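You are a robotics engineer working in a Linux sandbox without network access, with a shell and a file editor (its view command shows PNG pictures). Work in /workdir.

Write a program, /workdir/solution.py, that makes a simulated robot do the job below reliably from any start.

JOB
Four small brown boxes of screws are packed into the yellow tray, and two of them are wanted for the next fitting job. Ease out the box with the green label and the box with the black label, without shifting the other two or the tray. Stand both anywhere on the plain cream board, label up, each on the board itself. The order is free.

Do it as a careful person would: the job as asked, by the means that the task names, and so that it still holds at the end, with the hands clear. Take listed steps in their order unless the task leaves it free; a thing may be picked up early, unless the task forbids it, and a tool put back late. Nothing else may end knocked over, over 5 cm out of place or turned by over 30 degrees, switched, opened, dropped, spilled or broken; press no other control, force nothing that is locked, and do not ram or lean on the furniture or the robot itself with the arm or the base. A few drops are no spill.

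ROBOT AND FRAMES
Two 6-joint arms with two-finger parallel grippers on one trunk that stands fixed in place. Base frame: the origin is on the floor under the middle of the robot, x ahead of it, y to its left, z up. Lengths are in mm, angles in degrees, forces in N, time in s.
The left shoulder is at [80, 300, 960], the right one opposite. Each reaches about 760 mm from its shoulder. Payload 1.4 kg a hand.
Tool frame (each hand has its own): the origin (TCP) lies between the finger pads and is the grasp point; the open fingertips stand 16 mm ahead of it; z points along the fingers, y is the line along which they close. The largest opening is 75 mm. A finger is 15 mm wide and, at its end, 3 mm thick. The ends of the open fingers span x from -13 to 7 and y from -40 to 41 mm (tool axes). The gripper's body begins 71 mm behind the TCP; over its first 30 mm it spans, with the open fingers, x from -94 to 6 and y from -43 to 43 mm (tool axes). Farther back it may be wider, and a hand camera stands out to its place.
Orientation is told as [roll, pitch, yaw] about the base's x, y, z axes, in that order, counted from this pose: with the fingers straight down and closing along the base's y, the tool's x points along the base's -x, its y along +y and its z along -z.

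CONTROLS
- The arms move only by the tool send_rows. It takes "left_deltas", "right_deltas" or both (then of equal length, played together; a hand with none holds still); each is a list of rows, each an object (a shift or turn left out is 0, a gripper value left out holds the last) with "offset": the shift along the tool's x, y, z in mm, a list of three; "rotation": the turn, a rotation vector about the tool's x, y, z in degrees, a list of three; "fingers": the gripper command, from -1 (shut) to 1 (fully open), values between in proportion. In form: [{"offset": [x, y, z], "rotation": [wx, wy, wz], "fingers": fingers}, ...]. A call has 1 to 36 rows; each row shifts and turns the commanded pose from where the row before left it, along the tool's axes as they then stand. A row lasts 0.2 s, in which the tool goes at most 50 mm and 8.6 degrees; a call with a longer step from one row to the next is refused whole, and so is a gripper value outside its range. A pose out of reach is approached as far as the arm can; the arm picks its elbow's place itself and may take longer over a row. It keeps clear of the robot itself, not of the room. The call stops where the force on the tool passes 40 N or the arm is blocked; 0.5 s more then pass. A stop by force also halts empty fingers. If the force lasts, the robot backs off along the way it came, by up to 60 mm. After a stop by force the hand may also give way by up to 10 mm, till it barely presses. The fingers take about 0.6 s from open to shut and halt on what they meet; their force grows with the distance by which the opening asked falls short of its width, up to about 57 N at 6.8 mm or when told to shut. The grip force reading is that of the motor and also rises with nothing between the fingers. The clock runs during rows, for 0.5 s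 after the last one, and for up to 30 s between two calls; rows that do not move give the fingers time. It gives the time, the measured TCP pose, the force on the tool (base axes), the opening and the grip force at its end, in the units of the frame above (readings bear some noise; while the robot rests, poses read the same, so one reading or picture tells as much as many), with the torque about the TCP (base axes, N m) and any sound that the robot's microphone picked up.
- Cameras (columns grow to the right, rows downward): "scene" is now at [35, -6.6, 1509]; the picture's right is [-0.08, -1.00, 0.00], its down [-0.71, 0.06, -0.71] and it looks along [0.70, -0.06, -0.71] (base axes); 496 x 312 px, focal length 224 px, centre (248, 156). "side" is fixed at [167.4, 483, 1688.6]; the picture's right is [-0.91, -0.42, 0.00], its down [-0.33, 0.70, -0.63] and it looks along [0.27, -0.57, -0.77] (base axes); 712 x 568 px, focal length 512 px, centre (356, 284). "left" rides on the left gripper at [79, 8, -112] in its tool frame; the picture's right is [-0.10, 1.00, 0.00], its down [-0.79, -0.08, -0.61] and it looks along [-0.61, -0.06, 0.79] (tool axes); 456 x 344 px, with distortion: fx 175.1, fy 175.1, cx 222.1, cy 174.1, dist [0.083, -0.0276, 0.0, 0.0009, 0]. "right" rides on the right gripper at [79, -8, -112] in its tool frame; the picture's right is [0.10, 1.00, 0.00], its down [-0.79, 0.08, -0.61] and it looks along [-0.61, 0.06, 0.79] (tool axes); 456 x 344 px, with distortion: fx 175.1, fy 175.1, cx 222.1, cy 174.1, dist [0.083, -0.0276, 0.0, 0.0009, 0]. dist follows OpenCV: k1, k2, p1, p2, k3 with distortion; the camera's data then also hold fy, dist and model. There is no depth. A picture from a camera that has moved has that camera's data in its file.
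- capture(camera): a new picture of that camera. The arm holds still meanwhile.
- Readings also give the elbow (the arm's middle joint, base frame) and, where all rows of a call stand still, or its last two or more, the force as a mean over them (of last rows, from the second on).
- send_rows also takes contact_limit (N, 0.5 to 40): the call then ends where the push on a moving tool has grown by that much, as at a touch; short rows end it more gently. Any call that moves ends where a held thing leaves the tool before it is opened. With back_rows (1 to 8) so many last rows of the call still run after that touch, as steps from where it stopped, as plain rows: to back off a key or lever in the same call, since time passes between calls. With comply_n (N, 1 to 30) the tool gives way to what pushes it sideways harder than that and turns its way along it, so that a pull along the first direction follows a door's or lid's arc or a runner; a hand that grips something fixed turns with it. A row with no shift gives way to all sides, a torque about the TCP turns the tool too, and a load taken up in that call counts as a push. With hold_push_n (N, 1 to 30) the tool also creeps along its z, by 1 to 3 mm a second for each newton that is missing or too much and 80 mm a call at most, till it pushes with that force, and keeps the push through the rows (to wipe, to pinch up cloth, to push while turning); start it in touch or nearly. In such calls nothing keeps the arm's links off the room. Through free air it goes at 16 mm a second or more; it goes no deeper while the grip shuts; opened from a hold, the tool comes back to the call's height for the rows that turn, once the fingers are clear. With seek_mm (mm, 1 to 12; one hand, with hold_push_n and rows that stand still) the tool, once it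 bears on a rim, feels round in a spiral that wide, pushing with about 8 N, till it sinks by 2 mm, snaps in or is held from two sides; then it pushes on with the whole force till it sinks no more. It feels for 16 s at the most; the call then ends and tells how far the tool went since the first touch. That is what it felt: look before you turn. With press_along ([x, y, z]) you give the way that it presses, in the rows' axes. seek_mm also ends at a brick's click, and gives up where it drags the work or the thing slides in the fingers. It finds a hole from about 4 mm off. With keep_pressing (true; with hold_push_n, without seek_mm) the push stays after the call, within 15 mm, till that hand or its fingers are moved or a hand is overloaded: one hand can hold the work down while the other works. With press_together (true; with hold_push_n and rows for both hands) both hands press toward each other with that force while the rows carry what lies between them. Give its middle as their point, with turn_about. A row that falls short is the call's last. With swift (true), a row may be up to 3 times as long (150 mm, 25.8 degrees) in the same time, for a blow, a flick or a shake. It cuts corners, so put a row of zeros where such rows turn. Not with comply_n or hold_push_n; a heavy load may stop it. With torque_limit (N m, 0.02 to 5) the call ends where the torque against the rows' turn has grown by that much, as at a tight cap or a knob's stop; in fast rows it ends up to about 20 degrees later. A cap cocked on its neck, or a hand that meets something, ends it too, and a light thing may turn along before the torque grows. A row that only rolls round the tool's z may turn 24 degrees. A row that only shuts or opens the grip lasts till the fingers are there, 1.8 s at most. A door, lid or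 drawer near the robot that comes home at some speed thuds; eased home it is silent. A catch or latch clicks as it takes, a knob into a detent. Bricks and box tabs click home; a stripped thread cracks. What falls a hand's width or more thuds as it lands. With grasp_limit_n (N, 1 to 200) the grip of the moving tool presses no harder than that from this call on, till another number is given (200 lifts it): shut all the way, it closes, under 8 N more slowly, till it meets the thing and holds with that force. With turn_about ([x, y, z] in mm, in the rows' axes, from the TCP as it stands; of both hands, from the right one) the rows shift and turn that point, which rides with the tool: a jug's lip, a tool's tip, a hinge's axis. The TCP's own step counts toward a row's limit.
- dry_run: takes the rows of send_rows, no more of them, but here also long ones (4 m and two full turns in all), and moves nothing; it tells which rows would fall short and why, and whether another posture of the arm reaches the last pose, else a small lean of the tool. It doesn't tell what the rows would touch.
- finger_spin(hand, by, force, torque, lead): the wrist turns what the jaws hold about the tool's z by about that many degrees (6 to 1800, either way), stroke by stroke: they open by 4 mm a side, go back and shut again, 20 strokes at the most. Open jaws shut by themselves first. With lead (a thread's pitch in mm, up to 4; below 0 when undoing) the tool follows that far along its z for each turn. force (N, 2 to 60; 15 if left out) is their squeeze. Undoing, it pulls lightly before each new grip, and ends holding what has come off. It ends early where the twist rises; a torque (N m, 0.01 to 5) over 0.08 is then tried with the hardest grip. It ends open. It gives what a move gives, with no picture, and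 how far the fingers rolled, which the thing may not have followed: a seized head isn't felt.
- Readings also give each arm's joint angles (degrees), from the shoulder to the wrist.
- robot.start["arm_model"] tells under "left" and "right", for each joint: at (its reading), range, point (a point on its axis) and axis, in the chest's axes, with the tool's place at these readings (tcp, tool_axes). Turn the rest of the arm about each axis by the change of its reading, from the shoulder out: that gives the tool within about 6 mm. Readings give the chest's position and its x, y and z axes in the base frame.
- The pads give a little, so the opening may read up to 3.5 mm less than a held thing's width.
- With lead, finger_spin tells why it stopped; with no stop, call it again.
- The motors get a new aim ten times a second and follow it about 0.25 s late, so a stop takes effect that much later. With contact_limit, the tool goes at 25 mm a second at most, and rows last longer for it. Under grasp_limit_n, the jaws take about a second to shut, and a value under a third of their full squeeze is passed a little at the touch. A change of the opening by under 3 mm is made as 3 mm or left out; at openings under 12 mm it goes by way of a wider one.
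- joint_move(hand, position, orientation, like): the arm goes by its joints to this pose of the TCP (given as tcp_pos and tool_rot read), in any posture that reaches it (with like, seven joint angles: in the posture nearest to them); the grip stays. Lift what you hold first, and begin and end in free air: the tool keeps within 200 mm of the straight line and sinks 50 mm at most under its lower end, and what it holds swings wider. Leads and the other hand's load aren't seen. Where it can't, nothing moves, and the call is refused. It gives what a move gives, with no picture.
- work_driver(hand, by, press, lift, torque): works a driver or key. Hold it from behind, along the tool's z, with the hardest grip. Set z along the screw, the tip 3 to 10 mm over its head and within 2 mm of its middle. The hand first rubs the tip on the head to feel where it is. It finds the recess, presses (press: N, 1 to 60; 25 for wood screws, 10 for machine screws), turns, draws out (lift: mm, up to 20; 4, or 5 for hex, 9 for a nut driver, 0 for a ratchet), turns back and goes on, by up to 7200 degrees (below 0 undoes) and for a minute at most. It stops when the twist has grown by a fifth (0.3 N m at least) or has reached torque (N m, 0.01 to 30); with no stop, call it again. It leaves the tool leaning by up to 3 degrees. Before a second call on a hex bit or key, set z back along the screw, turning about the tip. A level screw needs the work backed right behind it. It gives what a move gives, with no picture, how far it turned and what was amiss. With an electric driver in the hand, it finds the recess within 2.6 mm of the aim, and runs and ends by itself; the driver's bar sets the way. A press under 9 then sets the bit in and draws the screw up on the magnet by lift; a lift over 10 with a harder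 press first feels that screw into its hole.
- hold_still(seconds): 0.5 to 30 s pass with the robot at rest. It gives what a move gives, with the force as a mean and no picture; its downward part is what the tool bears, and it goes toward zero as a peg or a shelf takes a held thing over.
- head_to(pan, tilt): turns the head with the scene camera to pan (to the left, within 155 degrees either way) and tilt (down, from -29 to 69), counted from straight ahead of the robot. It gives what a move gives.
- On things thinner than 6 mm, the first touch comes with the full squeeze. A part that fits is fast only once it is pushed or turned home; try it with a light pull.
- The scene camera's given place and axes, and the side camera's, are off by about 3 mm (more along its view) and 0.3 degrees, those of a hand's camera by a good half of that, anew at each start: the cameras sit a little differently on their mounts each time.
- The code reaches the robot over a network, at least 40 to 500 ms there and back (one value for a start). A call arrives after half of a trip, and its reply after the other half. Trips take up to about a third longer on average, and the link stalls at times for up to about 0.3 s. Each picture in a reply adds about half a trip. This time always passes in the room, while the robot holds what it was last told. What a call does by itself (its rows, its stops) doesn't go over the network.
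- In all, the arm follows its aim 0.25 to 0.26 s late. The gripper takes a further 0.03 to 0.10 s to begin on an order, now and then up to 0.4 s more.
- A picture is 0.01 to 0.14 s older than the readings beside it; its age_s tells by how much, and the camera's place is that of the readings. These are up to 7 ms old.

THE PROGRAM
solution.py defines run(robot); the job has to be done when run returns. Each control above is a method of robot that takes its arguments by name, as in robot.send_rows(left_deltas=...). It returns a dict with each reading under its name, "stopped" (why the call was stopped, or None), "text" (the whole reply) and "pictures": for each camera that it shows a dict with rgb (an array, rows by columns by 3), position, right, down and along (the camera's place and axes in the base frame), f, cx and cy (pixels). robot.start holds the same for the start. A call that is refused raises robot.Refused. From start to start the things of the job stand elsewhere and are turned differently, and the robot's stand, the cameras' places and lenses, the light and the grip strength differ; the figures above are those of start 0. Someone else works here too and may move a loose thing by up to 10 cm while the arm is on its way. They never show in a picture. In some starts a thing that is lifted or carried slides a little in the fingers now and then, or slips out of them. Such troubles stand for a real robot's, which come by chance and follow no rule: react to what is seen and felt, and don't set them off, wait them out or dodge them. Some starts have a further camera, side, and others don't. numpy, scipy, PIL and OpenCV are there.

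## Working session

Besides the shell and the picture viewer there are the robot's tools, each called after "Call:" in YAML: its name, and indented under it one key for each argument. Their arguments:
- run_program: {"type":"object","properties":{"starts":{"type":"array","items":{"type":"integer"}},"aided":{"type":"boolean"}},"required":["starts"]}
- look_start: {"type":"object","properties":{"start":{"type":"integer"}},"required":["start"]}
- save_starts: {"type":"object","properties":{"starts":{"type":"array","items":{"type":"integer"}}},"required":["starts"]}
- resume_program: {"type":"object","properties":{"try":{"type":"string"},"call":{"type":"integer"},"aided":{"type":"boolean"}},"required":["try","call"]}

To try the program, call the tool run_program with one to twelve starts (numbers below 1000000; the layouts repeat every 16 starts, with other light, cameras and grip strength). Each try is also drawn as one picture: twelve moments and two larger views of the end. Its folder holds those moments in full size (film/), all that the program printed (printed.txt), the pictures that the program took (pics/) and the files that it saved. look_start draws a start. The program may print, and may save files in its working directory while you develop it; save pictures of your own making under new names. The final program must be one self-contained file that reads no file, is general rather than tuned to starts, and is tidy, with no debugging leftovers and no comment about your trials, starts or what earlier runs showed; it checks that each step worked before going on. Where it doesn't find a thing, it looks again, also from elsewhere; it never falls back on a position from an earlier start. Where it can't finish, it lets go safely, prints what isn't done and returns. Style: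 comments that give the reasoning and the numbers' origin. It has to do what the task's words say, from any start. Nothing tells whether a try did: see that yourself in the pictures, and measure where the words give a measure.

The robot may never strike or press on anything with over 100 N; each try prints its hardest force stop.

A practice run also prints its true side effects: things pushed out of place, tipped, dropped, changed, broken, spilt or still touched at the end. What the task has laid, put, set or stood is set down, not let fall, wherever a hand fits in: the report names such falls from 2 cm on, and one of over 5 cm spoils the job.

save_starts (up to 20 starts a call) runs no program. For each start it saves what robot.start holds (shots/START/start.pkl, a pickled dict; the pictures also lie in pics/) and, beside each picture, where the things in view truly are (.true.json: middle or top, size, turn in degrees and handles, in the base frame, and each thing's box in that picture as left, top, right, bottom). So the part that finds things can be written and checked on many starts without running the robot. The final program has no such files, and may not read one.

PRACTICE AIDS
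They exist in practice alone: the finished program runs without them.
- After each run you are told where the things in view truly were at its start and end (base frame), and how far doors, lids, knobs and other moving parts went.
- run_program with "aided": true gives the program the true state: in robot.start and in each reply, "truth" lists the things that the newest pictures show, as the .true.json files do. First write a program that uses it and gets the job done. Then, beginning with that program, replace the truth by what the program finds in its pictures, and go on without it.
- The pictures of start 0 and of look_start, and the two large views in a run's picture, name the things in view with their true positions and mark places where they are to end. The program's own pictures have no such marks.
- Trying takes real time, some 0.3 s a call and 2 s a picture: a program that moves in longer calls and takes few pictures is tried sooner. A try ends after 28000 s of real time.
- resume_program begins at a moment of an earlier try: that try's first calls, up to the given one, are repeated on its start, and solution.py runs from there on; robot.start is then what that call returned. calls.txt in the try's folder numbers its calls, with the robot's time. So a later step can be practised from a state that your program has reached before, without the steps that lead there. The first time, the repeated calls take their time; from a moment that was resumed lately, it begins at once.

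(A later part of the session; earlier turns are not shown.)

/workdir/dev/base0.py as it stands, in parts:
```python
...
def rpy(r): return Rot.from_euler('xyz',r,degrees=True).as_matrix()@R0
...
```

View /workdir/pics/m0.png

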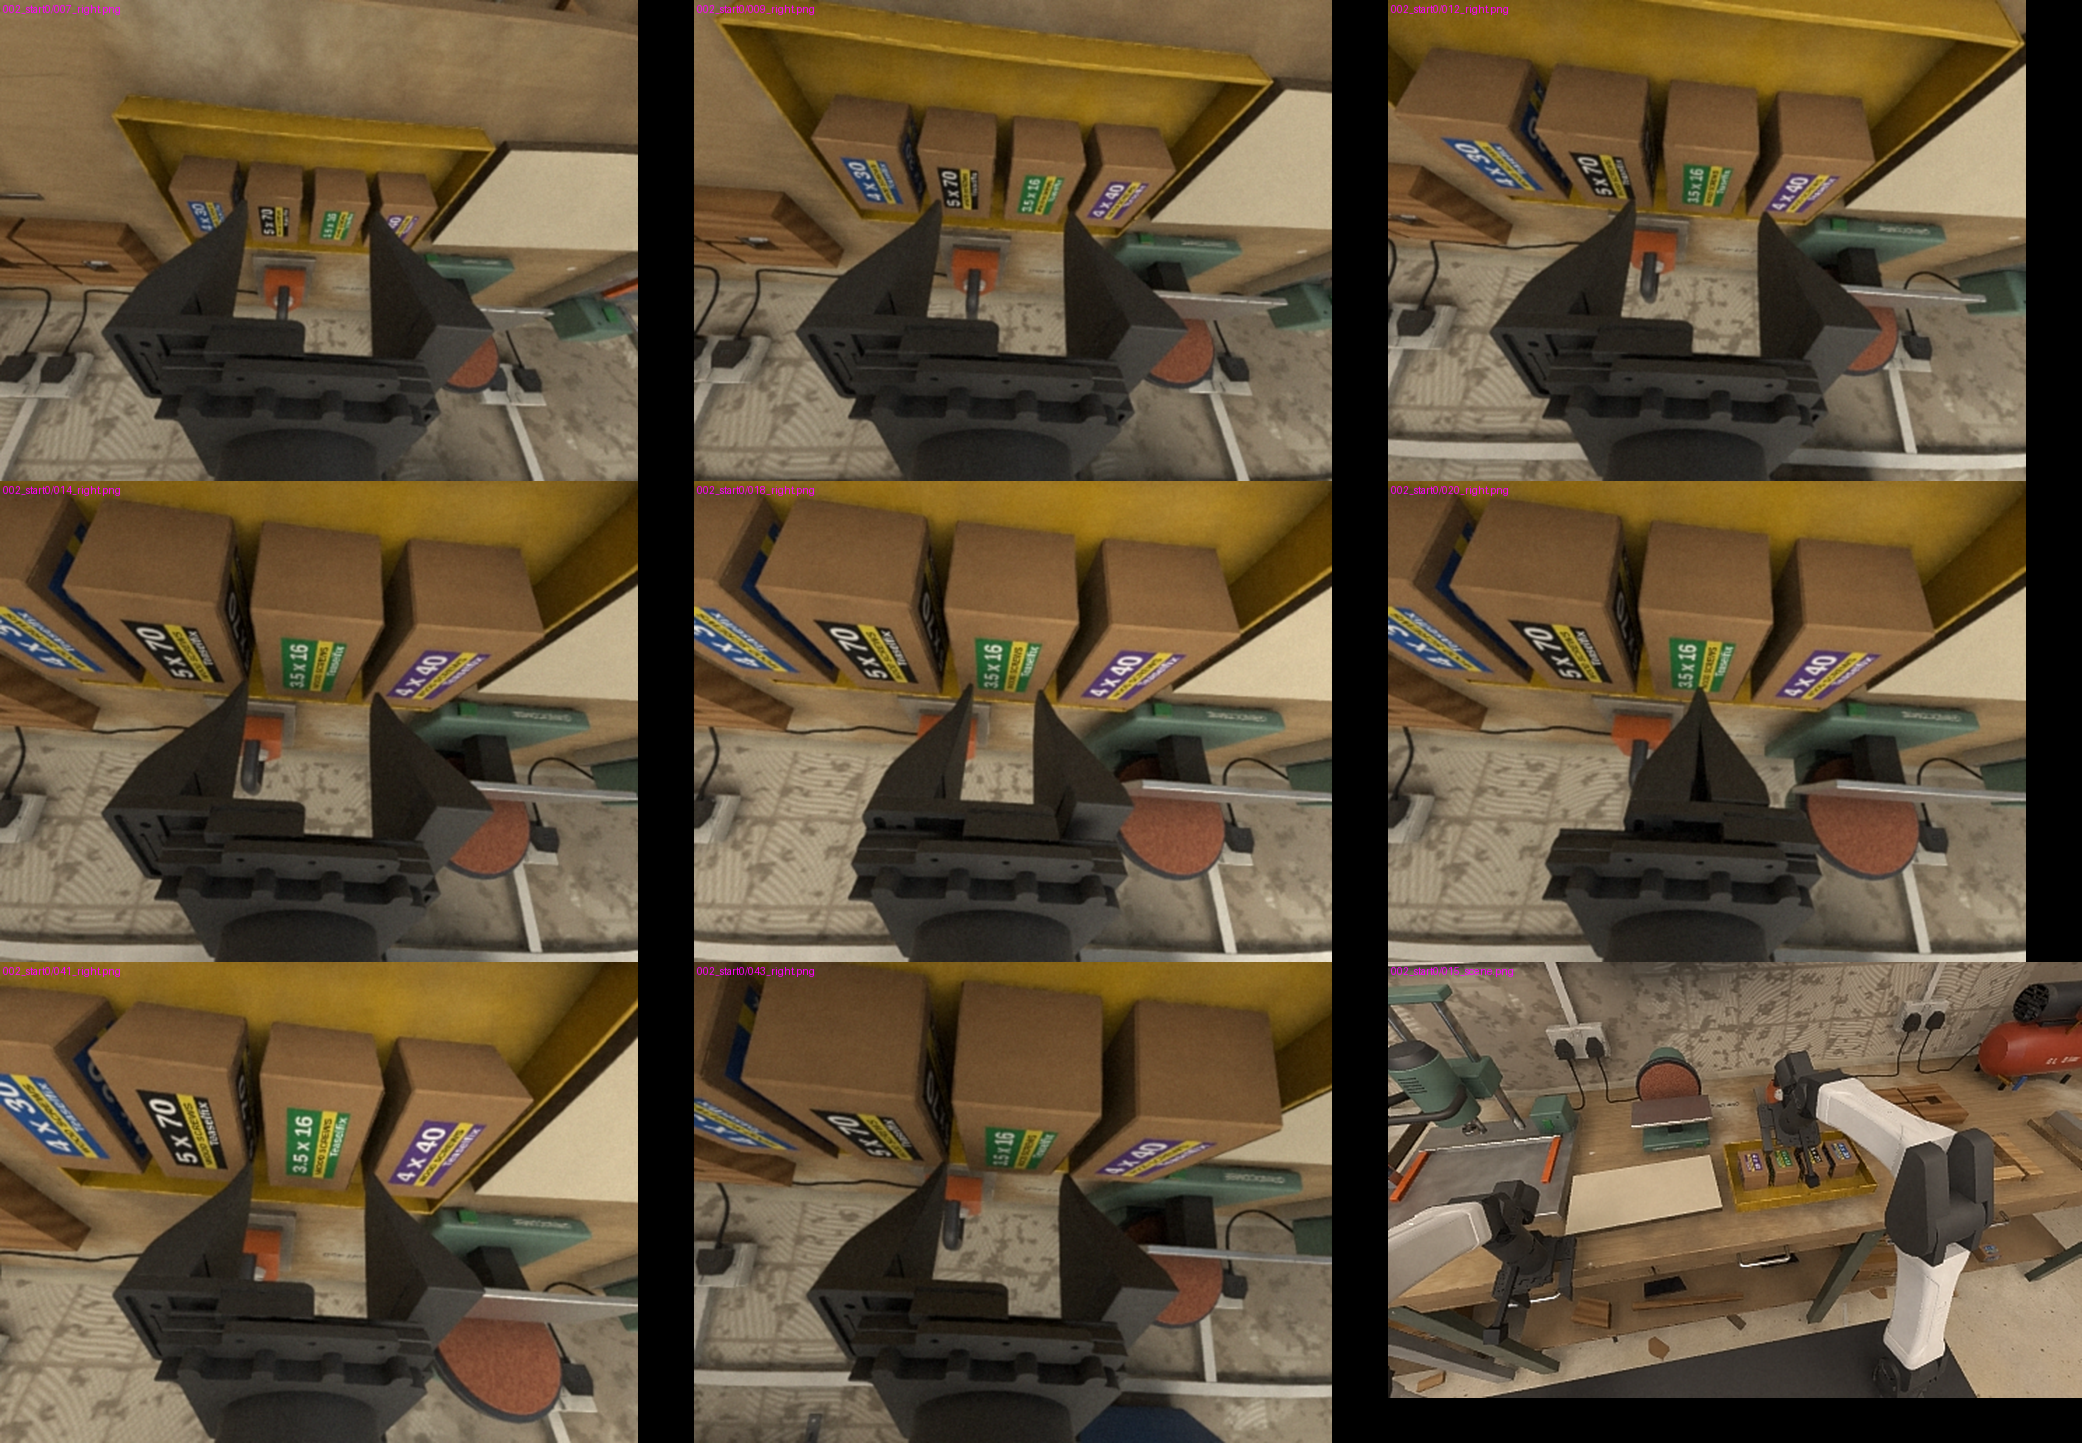

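View /workdir/pics/m1.png

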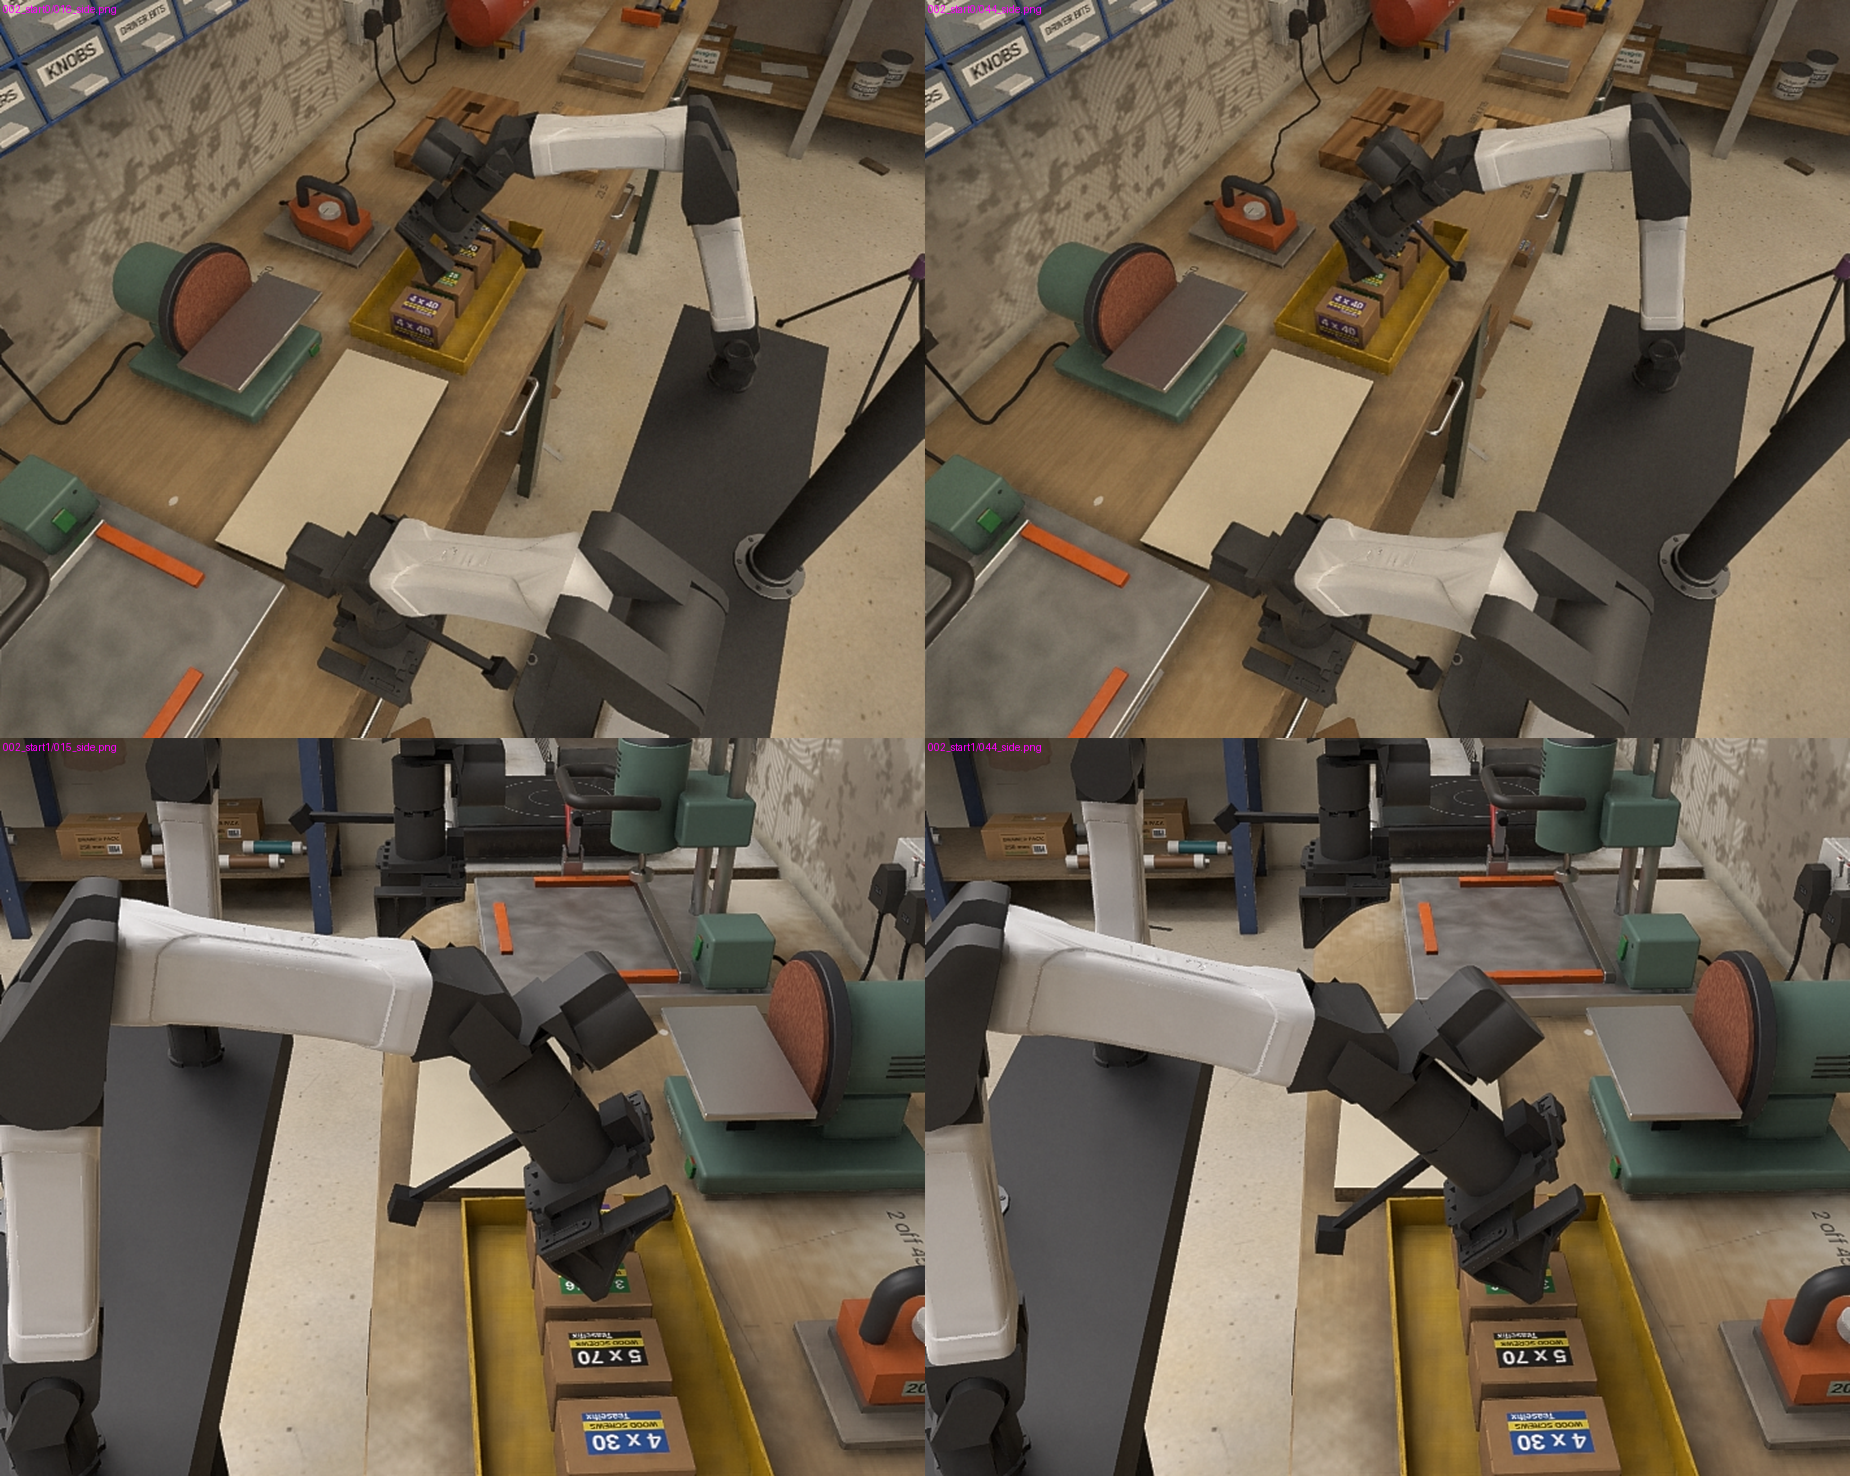

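```bash
cd /workdir/dev; cat > fing.py <<'E'
from base0 import *
import cv2
log=pickle.load(open('../runs/002_start0/log.pkl','rb'))
last=None;out=[]
for tag,r in log:
    if 'right_tcp_pos' in r: last=r
    if tag=='cap right':
        c=r['pictures']['right'];R=rpy(last['right_tool_rot']);p=np.array(last['right_tcp_pos'])
        C=np.array([c['right'],c['down'],c['along']])@R; pos=R.T@(c['position']-p)
        np.set_printoptions(precision=3)
        print(last['right_finger_gap'],pos,C.ravel())
        out.append((c,C,pos,last['right_finger_gap']))
ims=[]
for k in (3,5):
    c,C,pos,gap=out[k]
    # rectify onto the tool plane x=6
    ys,zs=np.meshgrid(np.arange(-80,80,.2),np.arange(30,-80,-.2))
    P=np.stack([np.full_like(ys,6),ys,zs],-1).reshape(-1,3)
    q=(P-pos)@C.T
    K=np.array([[c['f'],0,c['cx']-.5],[0,c['f'],c['cy']-.5],[0,0,1]])
    uv=cv2.projectPoints(q,np.zeros(3),np.zeros(3),K,c['dist'])[0].reshape(*ys.shape,2).astype('f')
    im=cv2.remap(c['rgb'],uv[...,0],uv[...,1],cv2.INTER_CUBIC)
    im=(255*(im/255.)**.6).astype('uint8')
    for y in range(-80,80,10): im[:,int((y+80)*5)]=(0,255,255) if y==0 else (0,128,128)
    for z in range(30,-80,-10): im[int((30-z)*5)]=(0,255,255) if z==0 else (0,128,128)
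    ims.append(im)
cv2.imwrite('../pics/m0.png',np.hstack(ims)[...,::-1])
E
python3 fing.py
```

```text
75.0 [  78.895   -7.519 -112.008] [ 0.097  0.995 -0.    -0.787  0.077 -0.612 -0.609  0.06   0.791]
75.0 [  79.271   -7.412 -111.898] [ 0.097  0.995  0.    -0.786  0.077 -0.613 -0.61   0.059  0.79 ]
75.0 [  79.432   -7.551 -112.109] [ 0.096  0.995  0.002 -0.787  0.077 -0.612 -0.609  0.058  0.791]
75.0 [  79.044   -7.325 -111.931] [ 0.098  0.995 -0.001 -0.787  0.077 -0.612 -0.609  0.06   0.791]
38.0 [  79.125   -7.525 -111.957] [ 0.098  0.995 -0.001 -0.787  0.077 -0.613 -0.61   0.06   0.79 ]
0.0 [  78.796   -7.429 -111.742] [ 0.097  0.995  0.001 -0.787  0.077 -0.613 -0.61   0.059  0.79 ]
69.0 [  78.669   -7.5   -111.792] [ 0.097  0.995 -0.    -0.787  0.076 -0.612 -0.609  0.059  0.791]
69.0 [  79.106   -7.53  -111.988] [ 0.097  0.995 -0.    -0.787  0.077 -0.612 -0.609  0.059  0.791]
69.0 [  79.058   -7.43  -111.709] [ 0.097  0.995 -0.001 -0.787  0.077 -0.612 -0.609  0.06   0.791]
69.0 [  79.255   -7.705 -111.939] [ 0.098  0.995 -0.001 -0.787  0.077 -0.613 -0.61   0.061  0.79 ]
69.0 [  79.301   -7.335 -111.862] [ 0.098  0.995  0.001 -0.787  0.078 -0.613 -0.61   0.059  0.79 ]
69.0 [  79.479   -7.261 -112.109] [ 0.098  0.995  0.001 -0.786  0.078 -0.613 -0.61   0.059  0.79 ]
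69.0 [  79.094   -7.355 -111.948] [ 0.097  0.995  0.    -0.787  0.077 -0.612 -0.61   0.059  0.79 ]
69.0 [  79.052   -7.076 -112.119] [ 0.098  0.995 -0.    -0.787  0.077 -0.612 -0.609  0.06   0.791]
69.0 [  78.962   -7.804 -111.71 ] [ 0.097  0.995  0.    -0.787  0.077 -0.612 -0.609  0.059  0.791]
69.0 [  78.958   -7.705 -111.651] [ 0.097  0.995 -0.001 -0.788  0.077 -0.611 -0.608  0.06   0.791]
```

View /workdir/pics/m0.png

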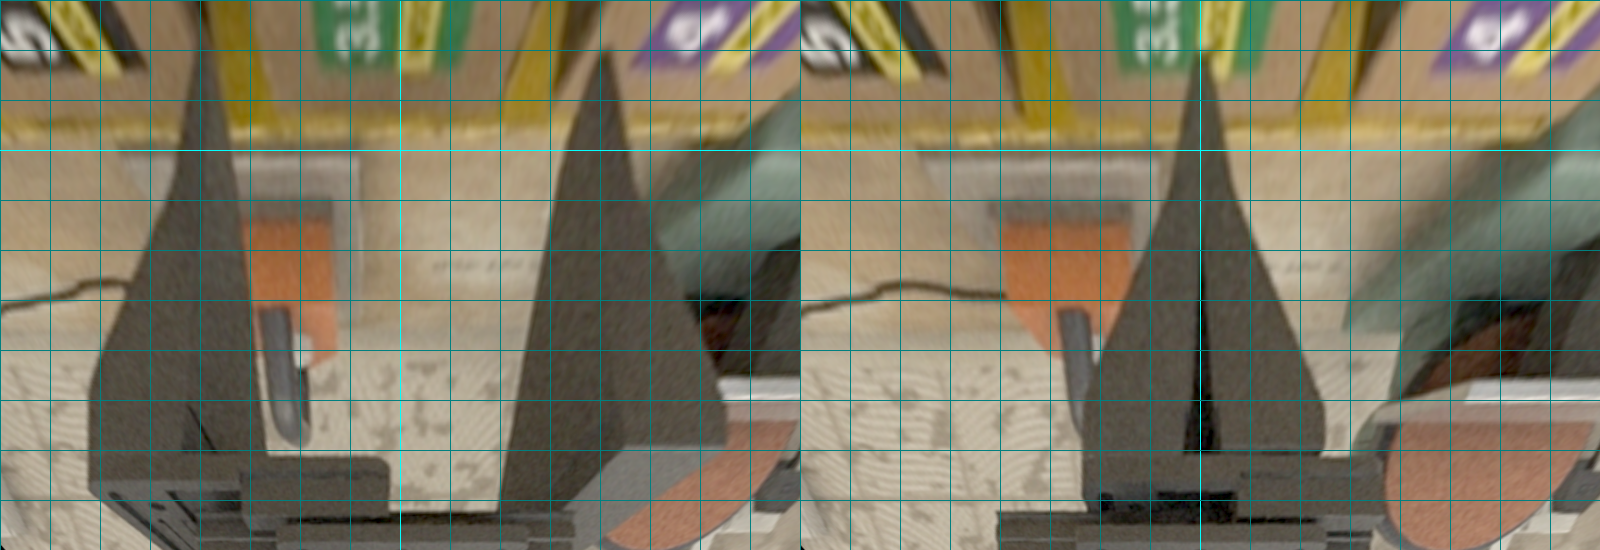

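```bash
cd /workdir/dev; cat > fit0.py <<'E'
from base0 import *
import cv2, itertools
from scipy.optimize import least_squares
from scipy.ndimage import gaussian_filter1d
def proj(c,R,p,P):
    q=(P-p)@R.T; x=q[...,:2]/q[...,2:]
    d=c.get('dist',np.zeros(5)); r2=(x**2).sum(-1,keepdims=True)
    xd=x*(1+d[0]*r2+d[1]*r2**2)
    X,Y=x[...,0],x[...,1]
    xd=xd+np.stack([2*d[2]*X*Y+d[3]*(r2[...,0]+2*X*X),d[2]*(r2[...,0]+2*Y*Y)+2*d[3]*X*Y],-1)
    return xd*c['f']+[c['cx']-.5,c['cy']-.5]
log=pickle.load(open('../runs/002_start0/log.pkl','rb'))
caps=[];last=None
for tag,r in log:
    if 'right_tcp_pos' in r: last=r
    if tag=='cap right': caps.append((r['pictures']['right'],last))
if __name__=='__main__':
    c,l=caps[14]
    cv2.imwrite('../pics/m0.png',cv2.resize(c['rgb'],None,fx=4,fy=4,interpolation=cv2.INTER_CUBIC)[:800,:,::-1])
E
python3 fit0.py
```

```text
(no output)
```

View /workdir/pics/m0.png

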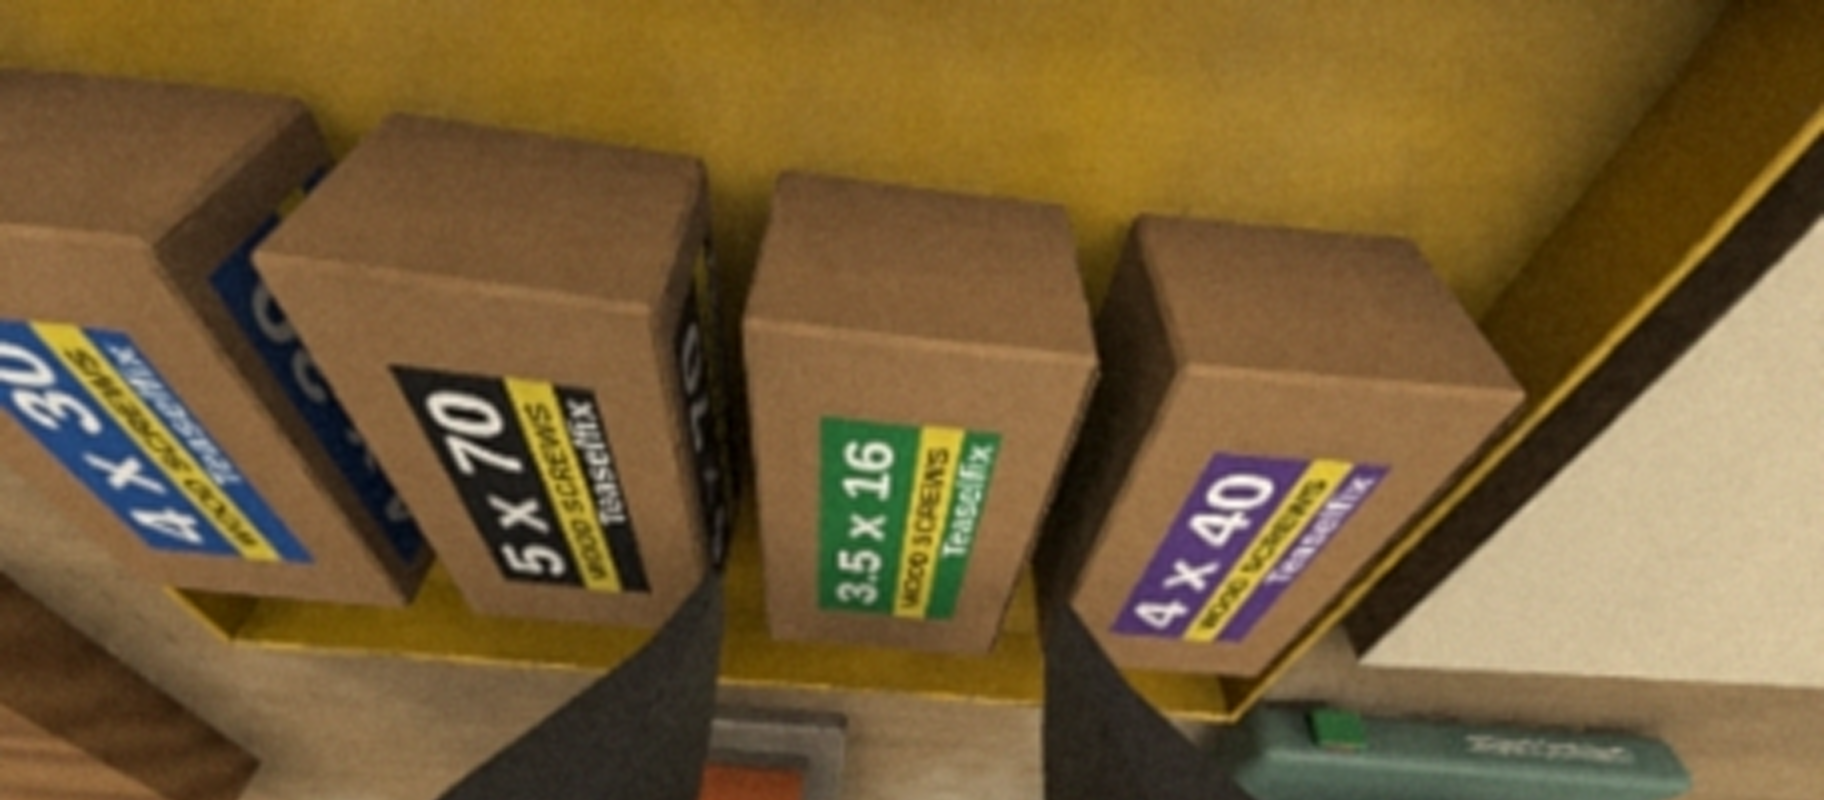

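```bash
cd /workdir/dev; cat > fit1.py <<'E'
from fit0 import *
c,l=caps[14]
pts={(487.5,-327,903):(393,114),(487.5,-267,903):(702,157),(487.5,-327,958):(252,256),(487.5,-267,958):(652,310),
(487.5,-253,903):(781,173),(487.5,-193,903):(1066,208),(487.5,-253,958):(743,321),(487.5,-193,958):(1099,363),(572.5,-253,958):(771,640),(572.5,-193,958):(991,655),
(487.5,-179,903):(1140,214),(487.5,-119,903):(1410,239),(487.5,-179,958):(1183,368),(487.5,-119,958):(1526,394),(572.5,-119,958):(1253,678),(487.5,-341,903):(297,99),(487.5,-341,958):(152,243),(572.5,-341,958):(405,607)}
P=np.array(list(pts));uv=np.array(list(pts.values()))/4-.5+.125
R=np.array([c['right'],c['down'],c['along']]);p=c['position']
tcp=np.array(l['right_tcp_pos'])
def pose(x):
    E=Rot.from_rotvec(x[:3],degrees=True).as_matrix()
    return R@E.T,tcp+E@(p-tcp)+x[3:]
r=least_squares(lambda x:(proj(c,*pose(x),P)-uv).ravel(),np.zeros(6))
np.set_printoptions(precision=2);print(r.x,r.fun)
Rr,pr=pose(r.x)
ys,xs=np.meshgrid(np.arange(-110,-340,-.125),np.arange(580,480,-.125))
uv=proj(c,Rr,pr,np.stack([xs,ys,0*xs+958],-1)).astype('f')
im=cv2.remap(c['rgb'],uv[...,0],uv[...,1],cv2.INTER_CUBIC)
for y0 in (-149,-223,-297):
    for d in (-30,-17.5,0,17.5,30): im[::3,int((-110-y0-d)*8)]=(0,255,255)
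for d in (-42.5,-27.5,0,27.5,42.5): im[int((50-d)*8),::3]=(0,255,255)
cv2.imwrite('../pics/m0.png',im[...,::-1])
E
python3 fit1.py
```

```text
[ 0.72  1.73  0.15  1.13 -2.08  0.41] [-0.99 -0.89  1.45  0.35 -1.32  0.03  1.09  0.28 -0.75 -1.13  0.09 -0.77  0.34  0.35  0.47 -0.44 -0.71  0.07 -0.62  0.61 -2.06 -0.5  -0.39  0.03 -0.31  0.13  0.01  0.74
  0.18 -0.2   3.49  0.06 -1.6   0.19  2.05  1.09]
```

View /workdir/pics/m0.png

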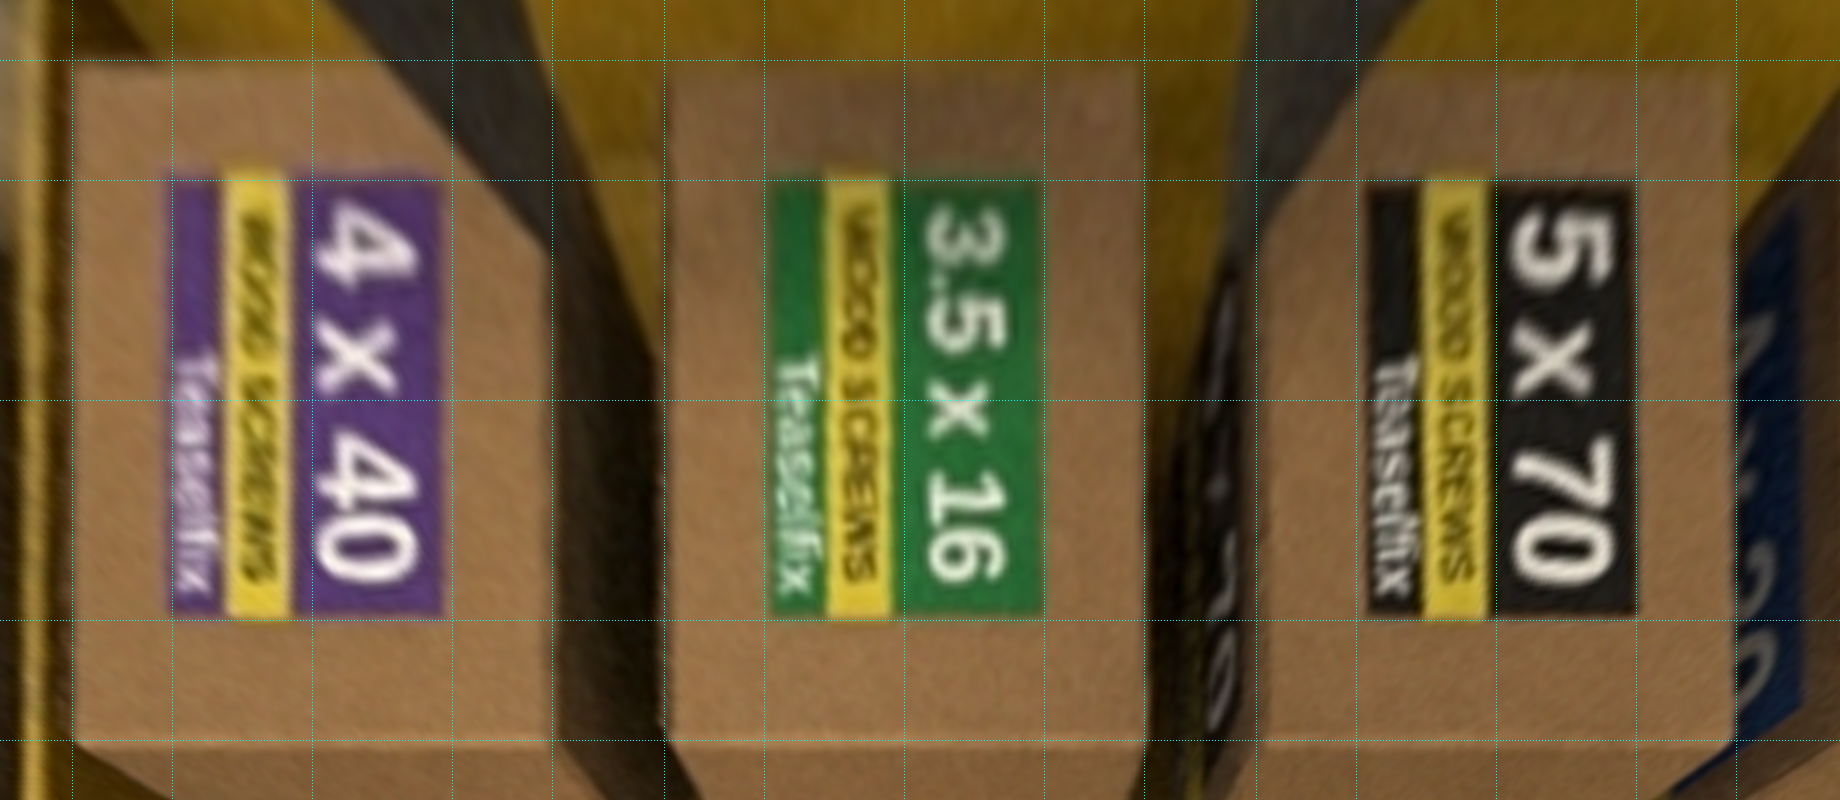

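```bash
cd /workdir/dev; cat > col.py <<'E'
from fit0 import *
import json,glob
np.set_printoptions(precision=2)
# colours in the scene pictures at the true places
rows={}
for s in range(16):
    d=pickle.load(open(f'../shots/{s}/start.pkl','rb'))
    th={}
    for f in glob.glob(f'../shots/{s}/pics/*.true.json'):
        for t in json.load(open(f))['things']: th[t['name']]=t
    c=d['pictures']['scene'];R=np.array([c['right'],c['down'],c['along']])
    def col(x0,x1,y0,y1,z,o):
        xs,ys=np.meshgrid(np.linspace(x0,x1,12),np.linspace(y0,y1,8))
        uv=proj(c,R,c['position'],np.stack([xs+o[0],ys+o[1],0*xs+z],-1)).astype('f')
        return np.median(cv2.remap(c['rgb'],uv[...,0],uv[...,1],cv2.INTER_LINEAR).reshape(-1,3),0)
    b=th['cream panel offcut']['centre'];t=th['parts tray']['centre']
    print(s,'board',col(-50,50,-120,0,918,b),'bench',col(-130,-110,90,160,900,t),col(110,140,90,160,900,t),'tray',col(-70,-55,100,150,903,t),'box',col(-38,-32,90,130,958,t))
c,l=caps[14]
def m(x0,y0,x1,y1): return c['rgb'][y0//4:y1//4,x0//4:x1//4].reshape(-1,3).mean(0)
print(m(780,350,1000,400),m(830,430,915,600),m(825,425,845,600),m(925,430,955,450),m(1220,455,1250,470),m(400,370,440,385),m(270,530,290,555))
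E
python3 col.py
```

```text
0 board [202. 178. 144.] bench [126.  97.  66.] [136.  101.5  43. ] tray [135.  97.  29.] box [145. 105.  74.]
1 board [199. 180. 152.] bench [135. 107.  75.] [143.  110.5  55.5] tray [139. 103.  30.] box [146. 109.  79.]
2 board [177. 154. 117.] bench [112.  86.  55.] [118.   82.   18.5] tray [115.5  81.5  18.5] box [128.  91.  53.]
3 board [245. 216. 173.] bench [155. 119.  79.] [173.  130.5  54.5] tray [179. 130.  39.] box [169.  122.5  92. ]
4 board [218. 210. 182.] bench [147. 125.  92.] [139. 107.  19.] tray [154.5 121.5  39.5] box [143.5 109.   70.5]
5 board [194. 170. 132.] bench [131. 101.  67.] [124.   84.    8.5] tray [147. 106.  28.] box [141.  98.  59.]
6 board [179. 164. 143.] bench [119.5  97.   72. ] [120.   87.   16.5] tray [126.  95.  29.] box [131.  98.  68.]
7 board [189. 173. 145.] bench [115.  93.  66.] [124.5  91.   29.5] tray [111.  83.  23.] box [134. 101.  69.]
8 board [169. 159. 132.] bench [109.   91.   63.5] [103.  76.  12.] tray [115.   88.5  24. ] box [122.  94.  63.]
9 board [189. 166. 129.] bench [121.  93.  60.] [121.   86.   10.5] tray [135.  97.  23.] box [137.  98.  60.]
10 board [180. 169. 142.] bench [110.   92.   65.5] [116.   87.   32.5] tray [127.   98.5  27. ] box [128.  99.  71.]
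11 board [189.  178.5 148. ] bench [122. 102.  72.] [121.   90.   18.5] tray [123.5  95.5  26.5] box [135. 104.  70.]
12 board [243. 208. 161.] bench [158.5 119.   77. ] [148.  97.   9.] tray [165. 115.  29.] box [173. 121.  73.]
13 board [206. 191. 156.] bench [133. 109.  75.] [130.5  94.5  19. ] tray [142. 108.  33.] box [146. 111.  77.]
14 board [199.  183.5 153. ] bench [124. 102.  72.] [133.   97.5  16. ] tray [137. 104.  29.] box [144. 109.  74.]
15 board [233. 205. 163.] bench [155.5 121.   82. ] [149.  104.   15.5] tray [162.5 117.   32. ] box [171. 122.  78.]
[146.09 108.45  68.23] [ 84.98 125.28  78.14] [ 48.19 101.7   54.29] [208.2  183.17  60.83] [ 98.61  68.39 100.61] [40.02 32.38 23.8 ] [ 53.87  75.7  102.13]
```

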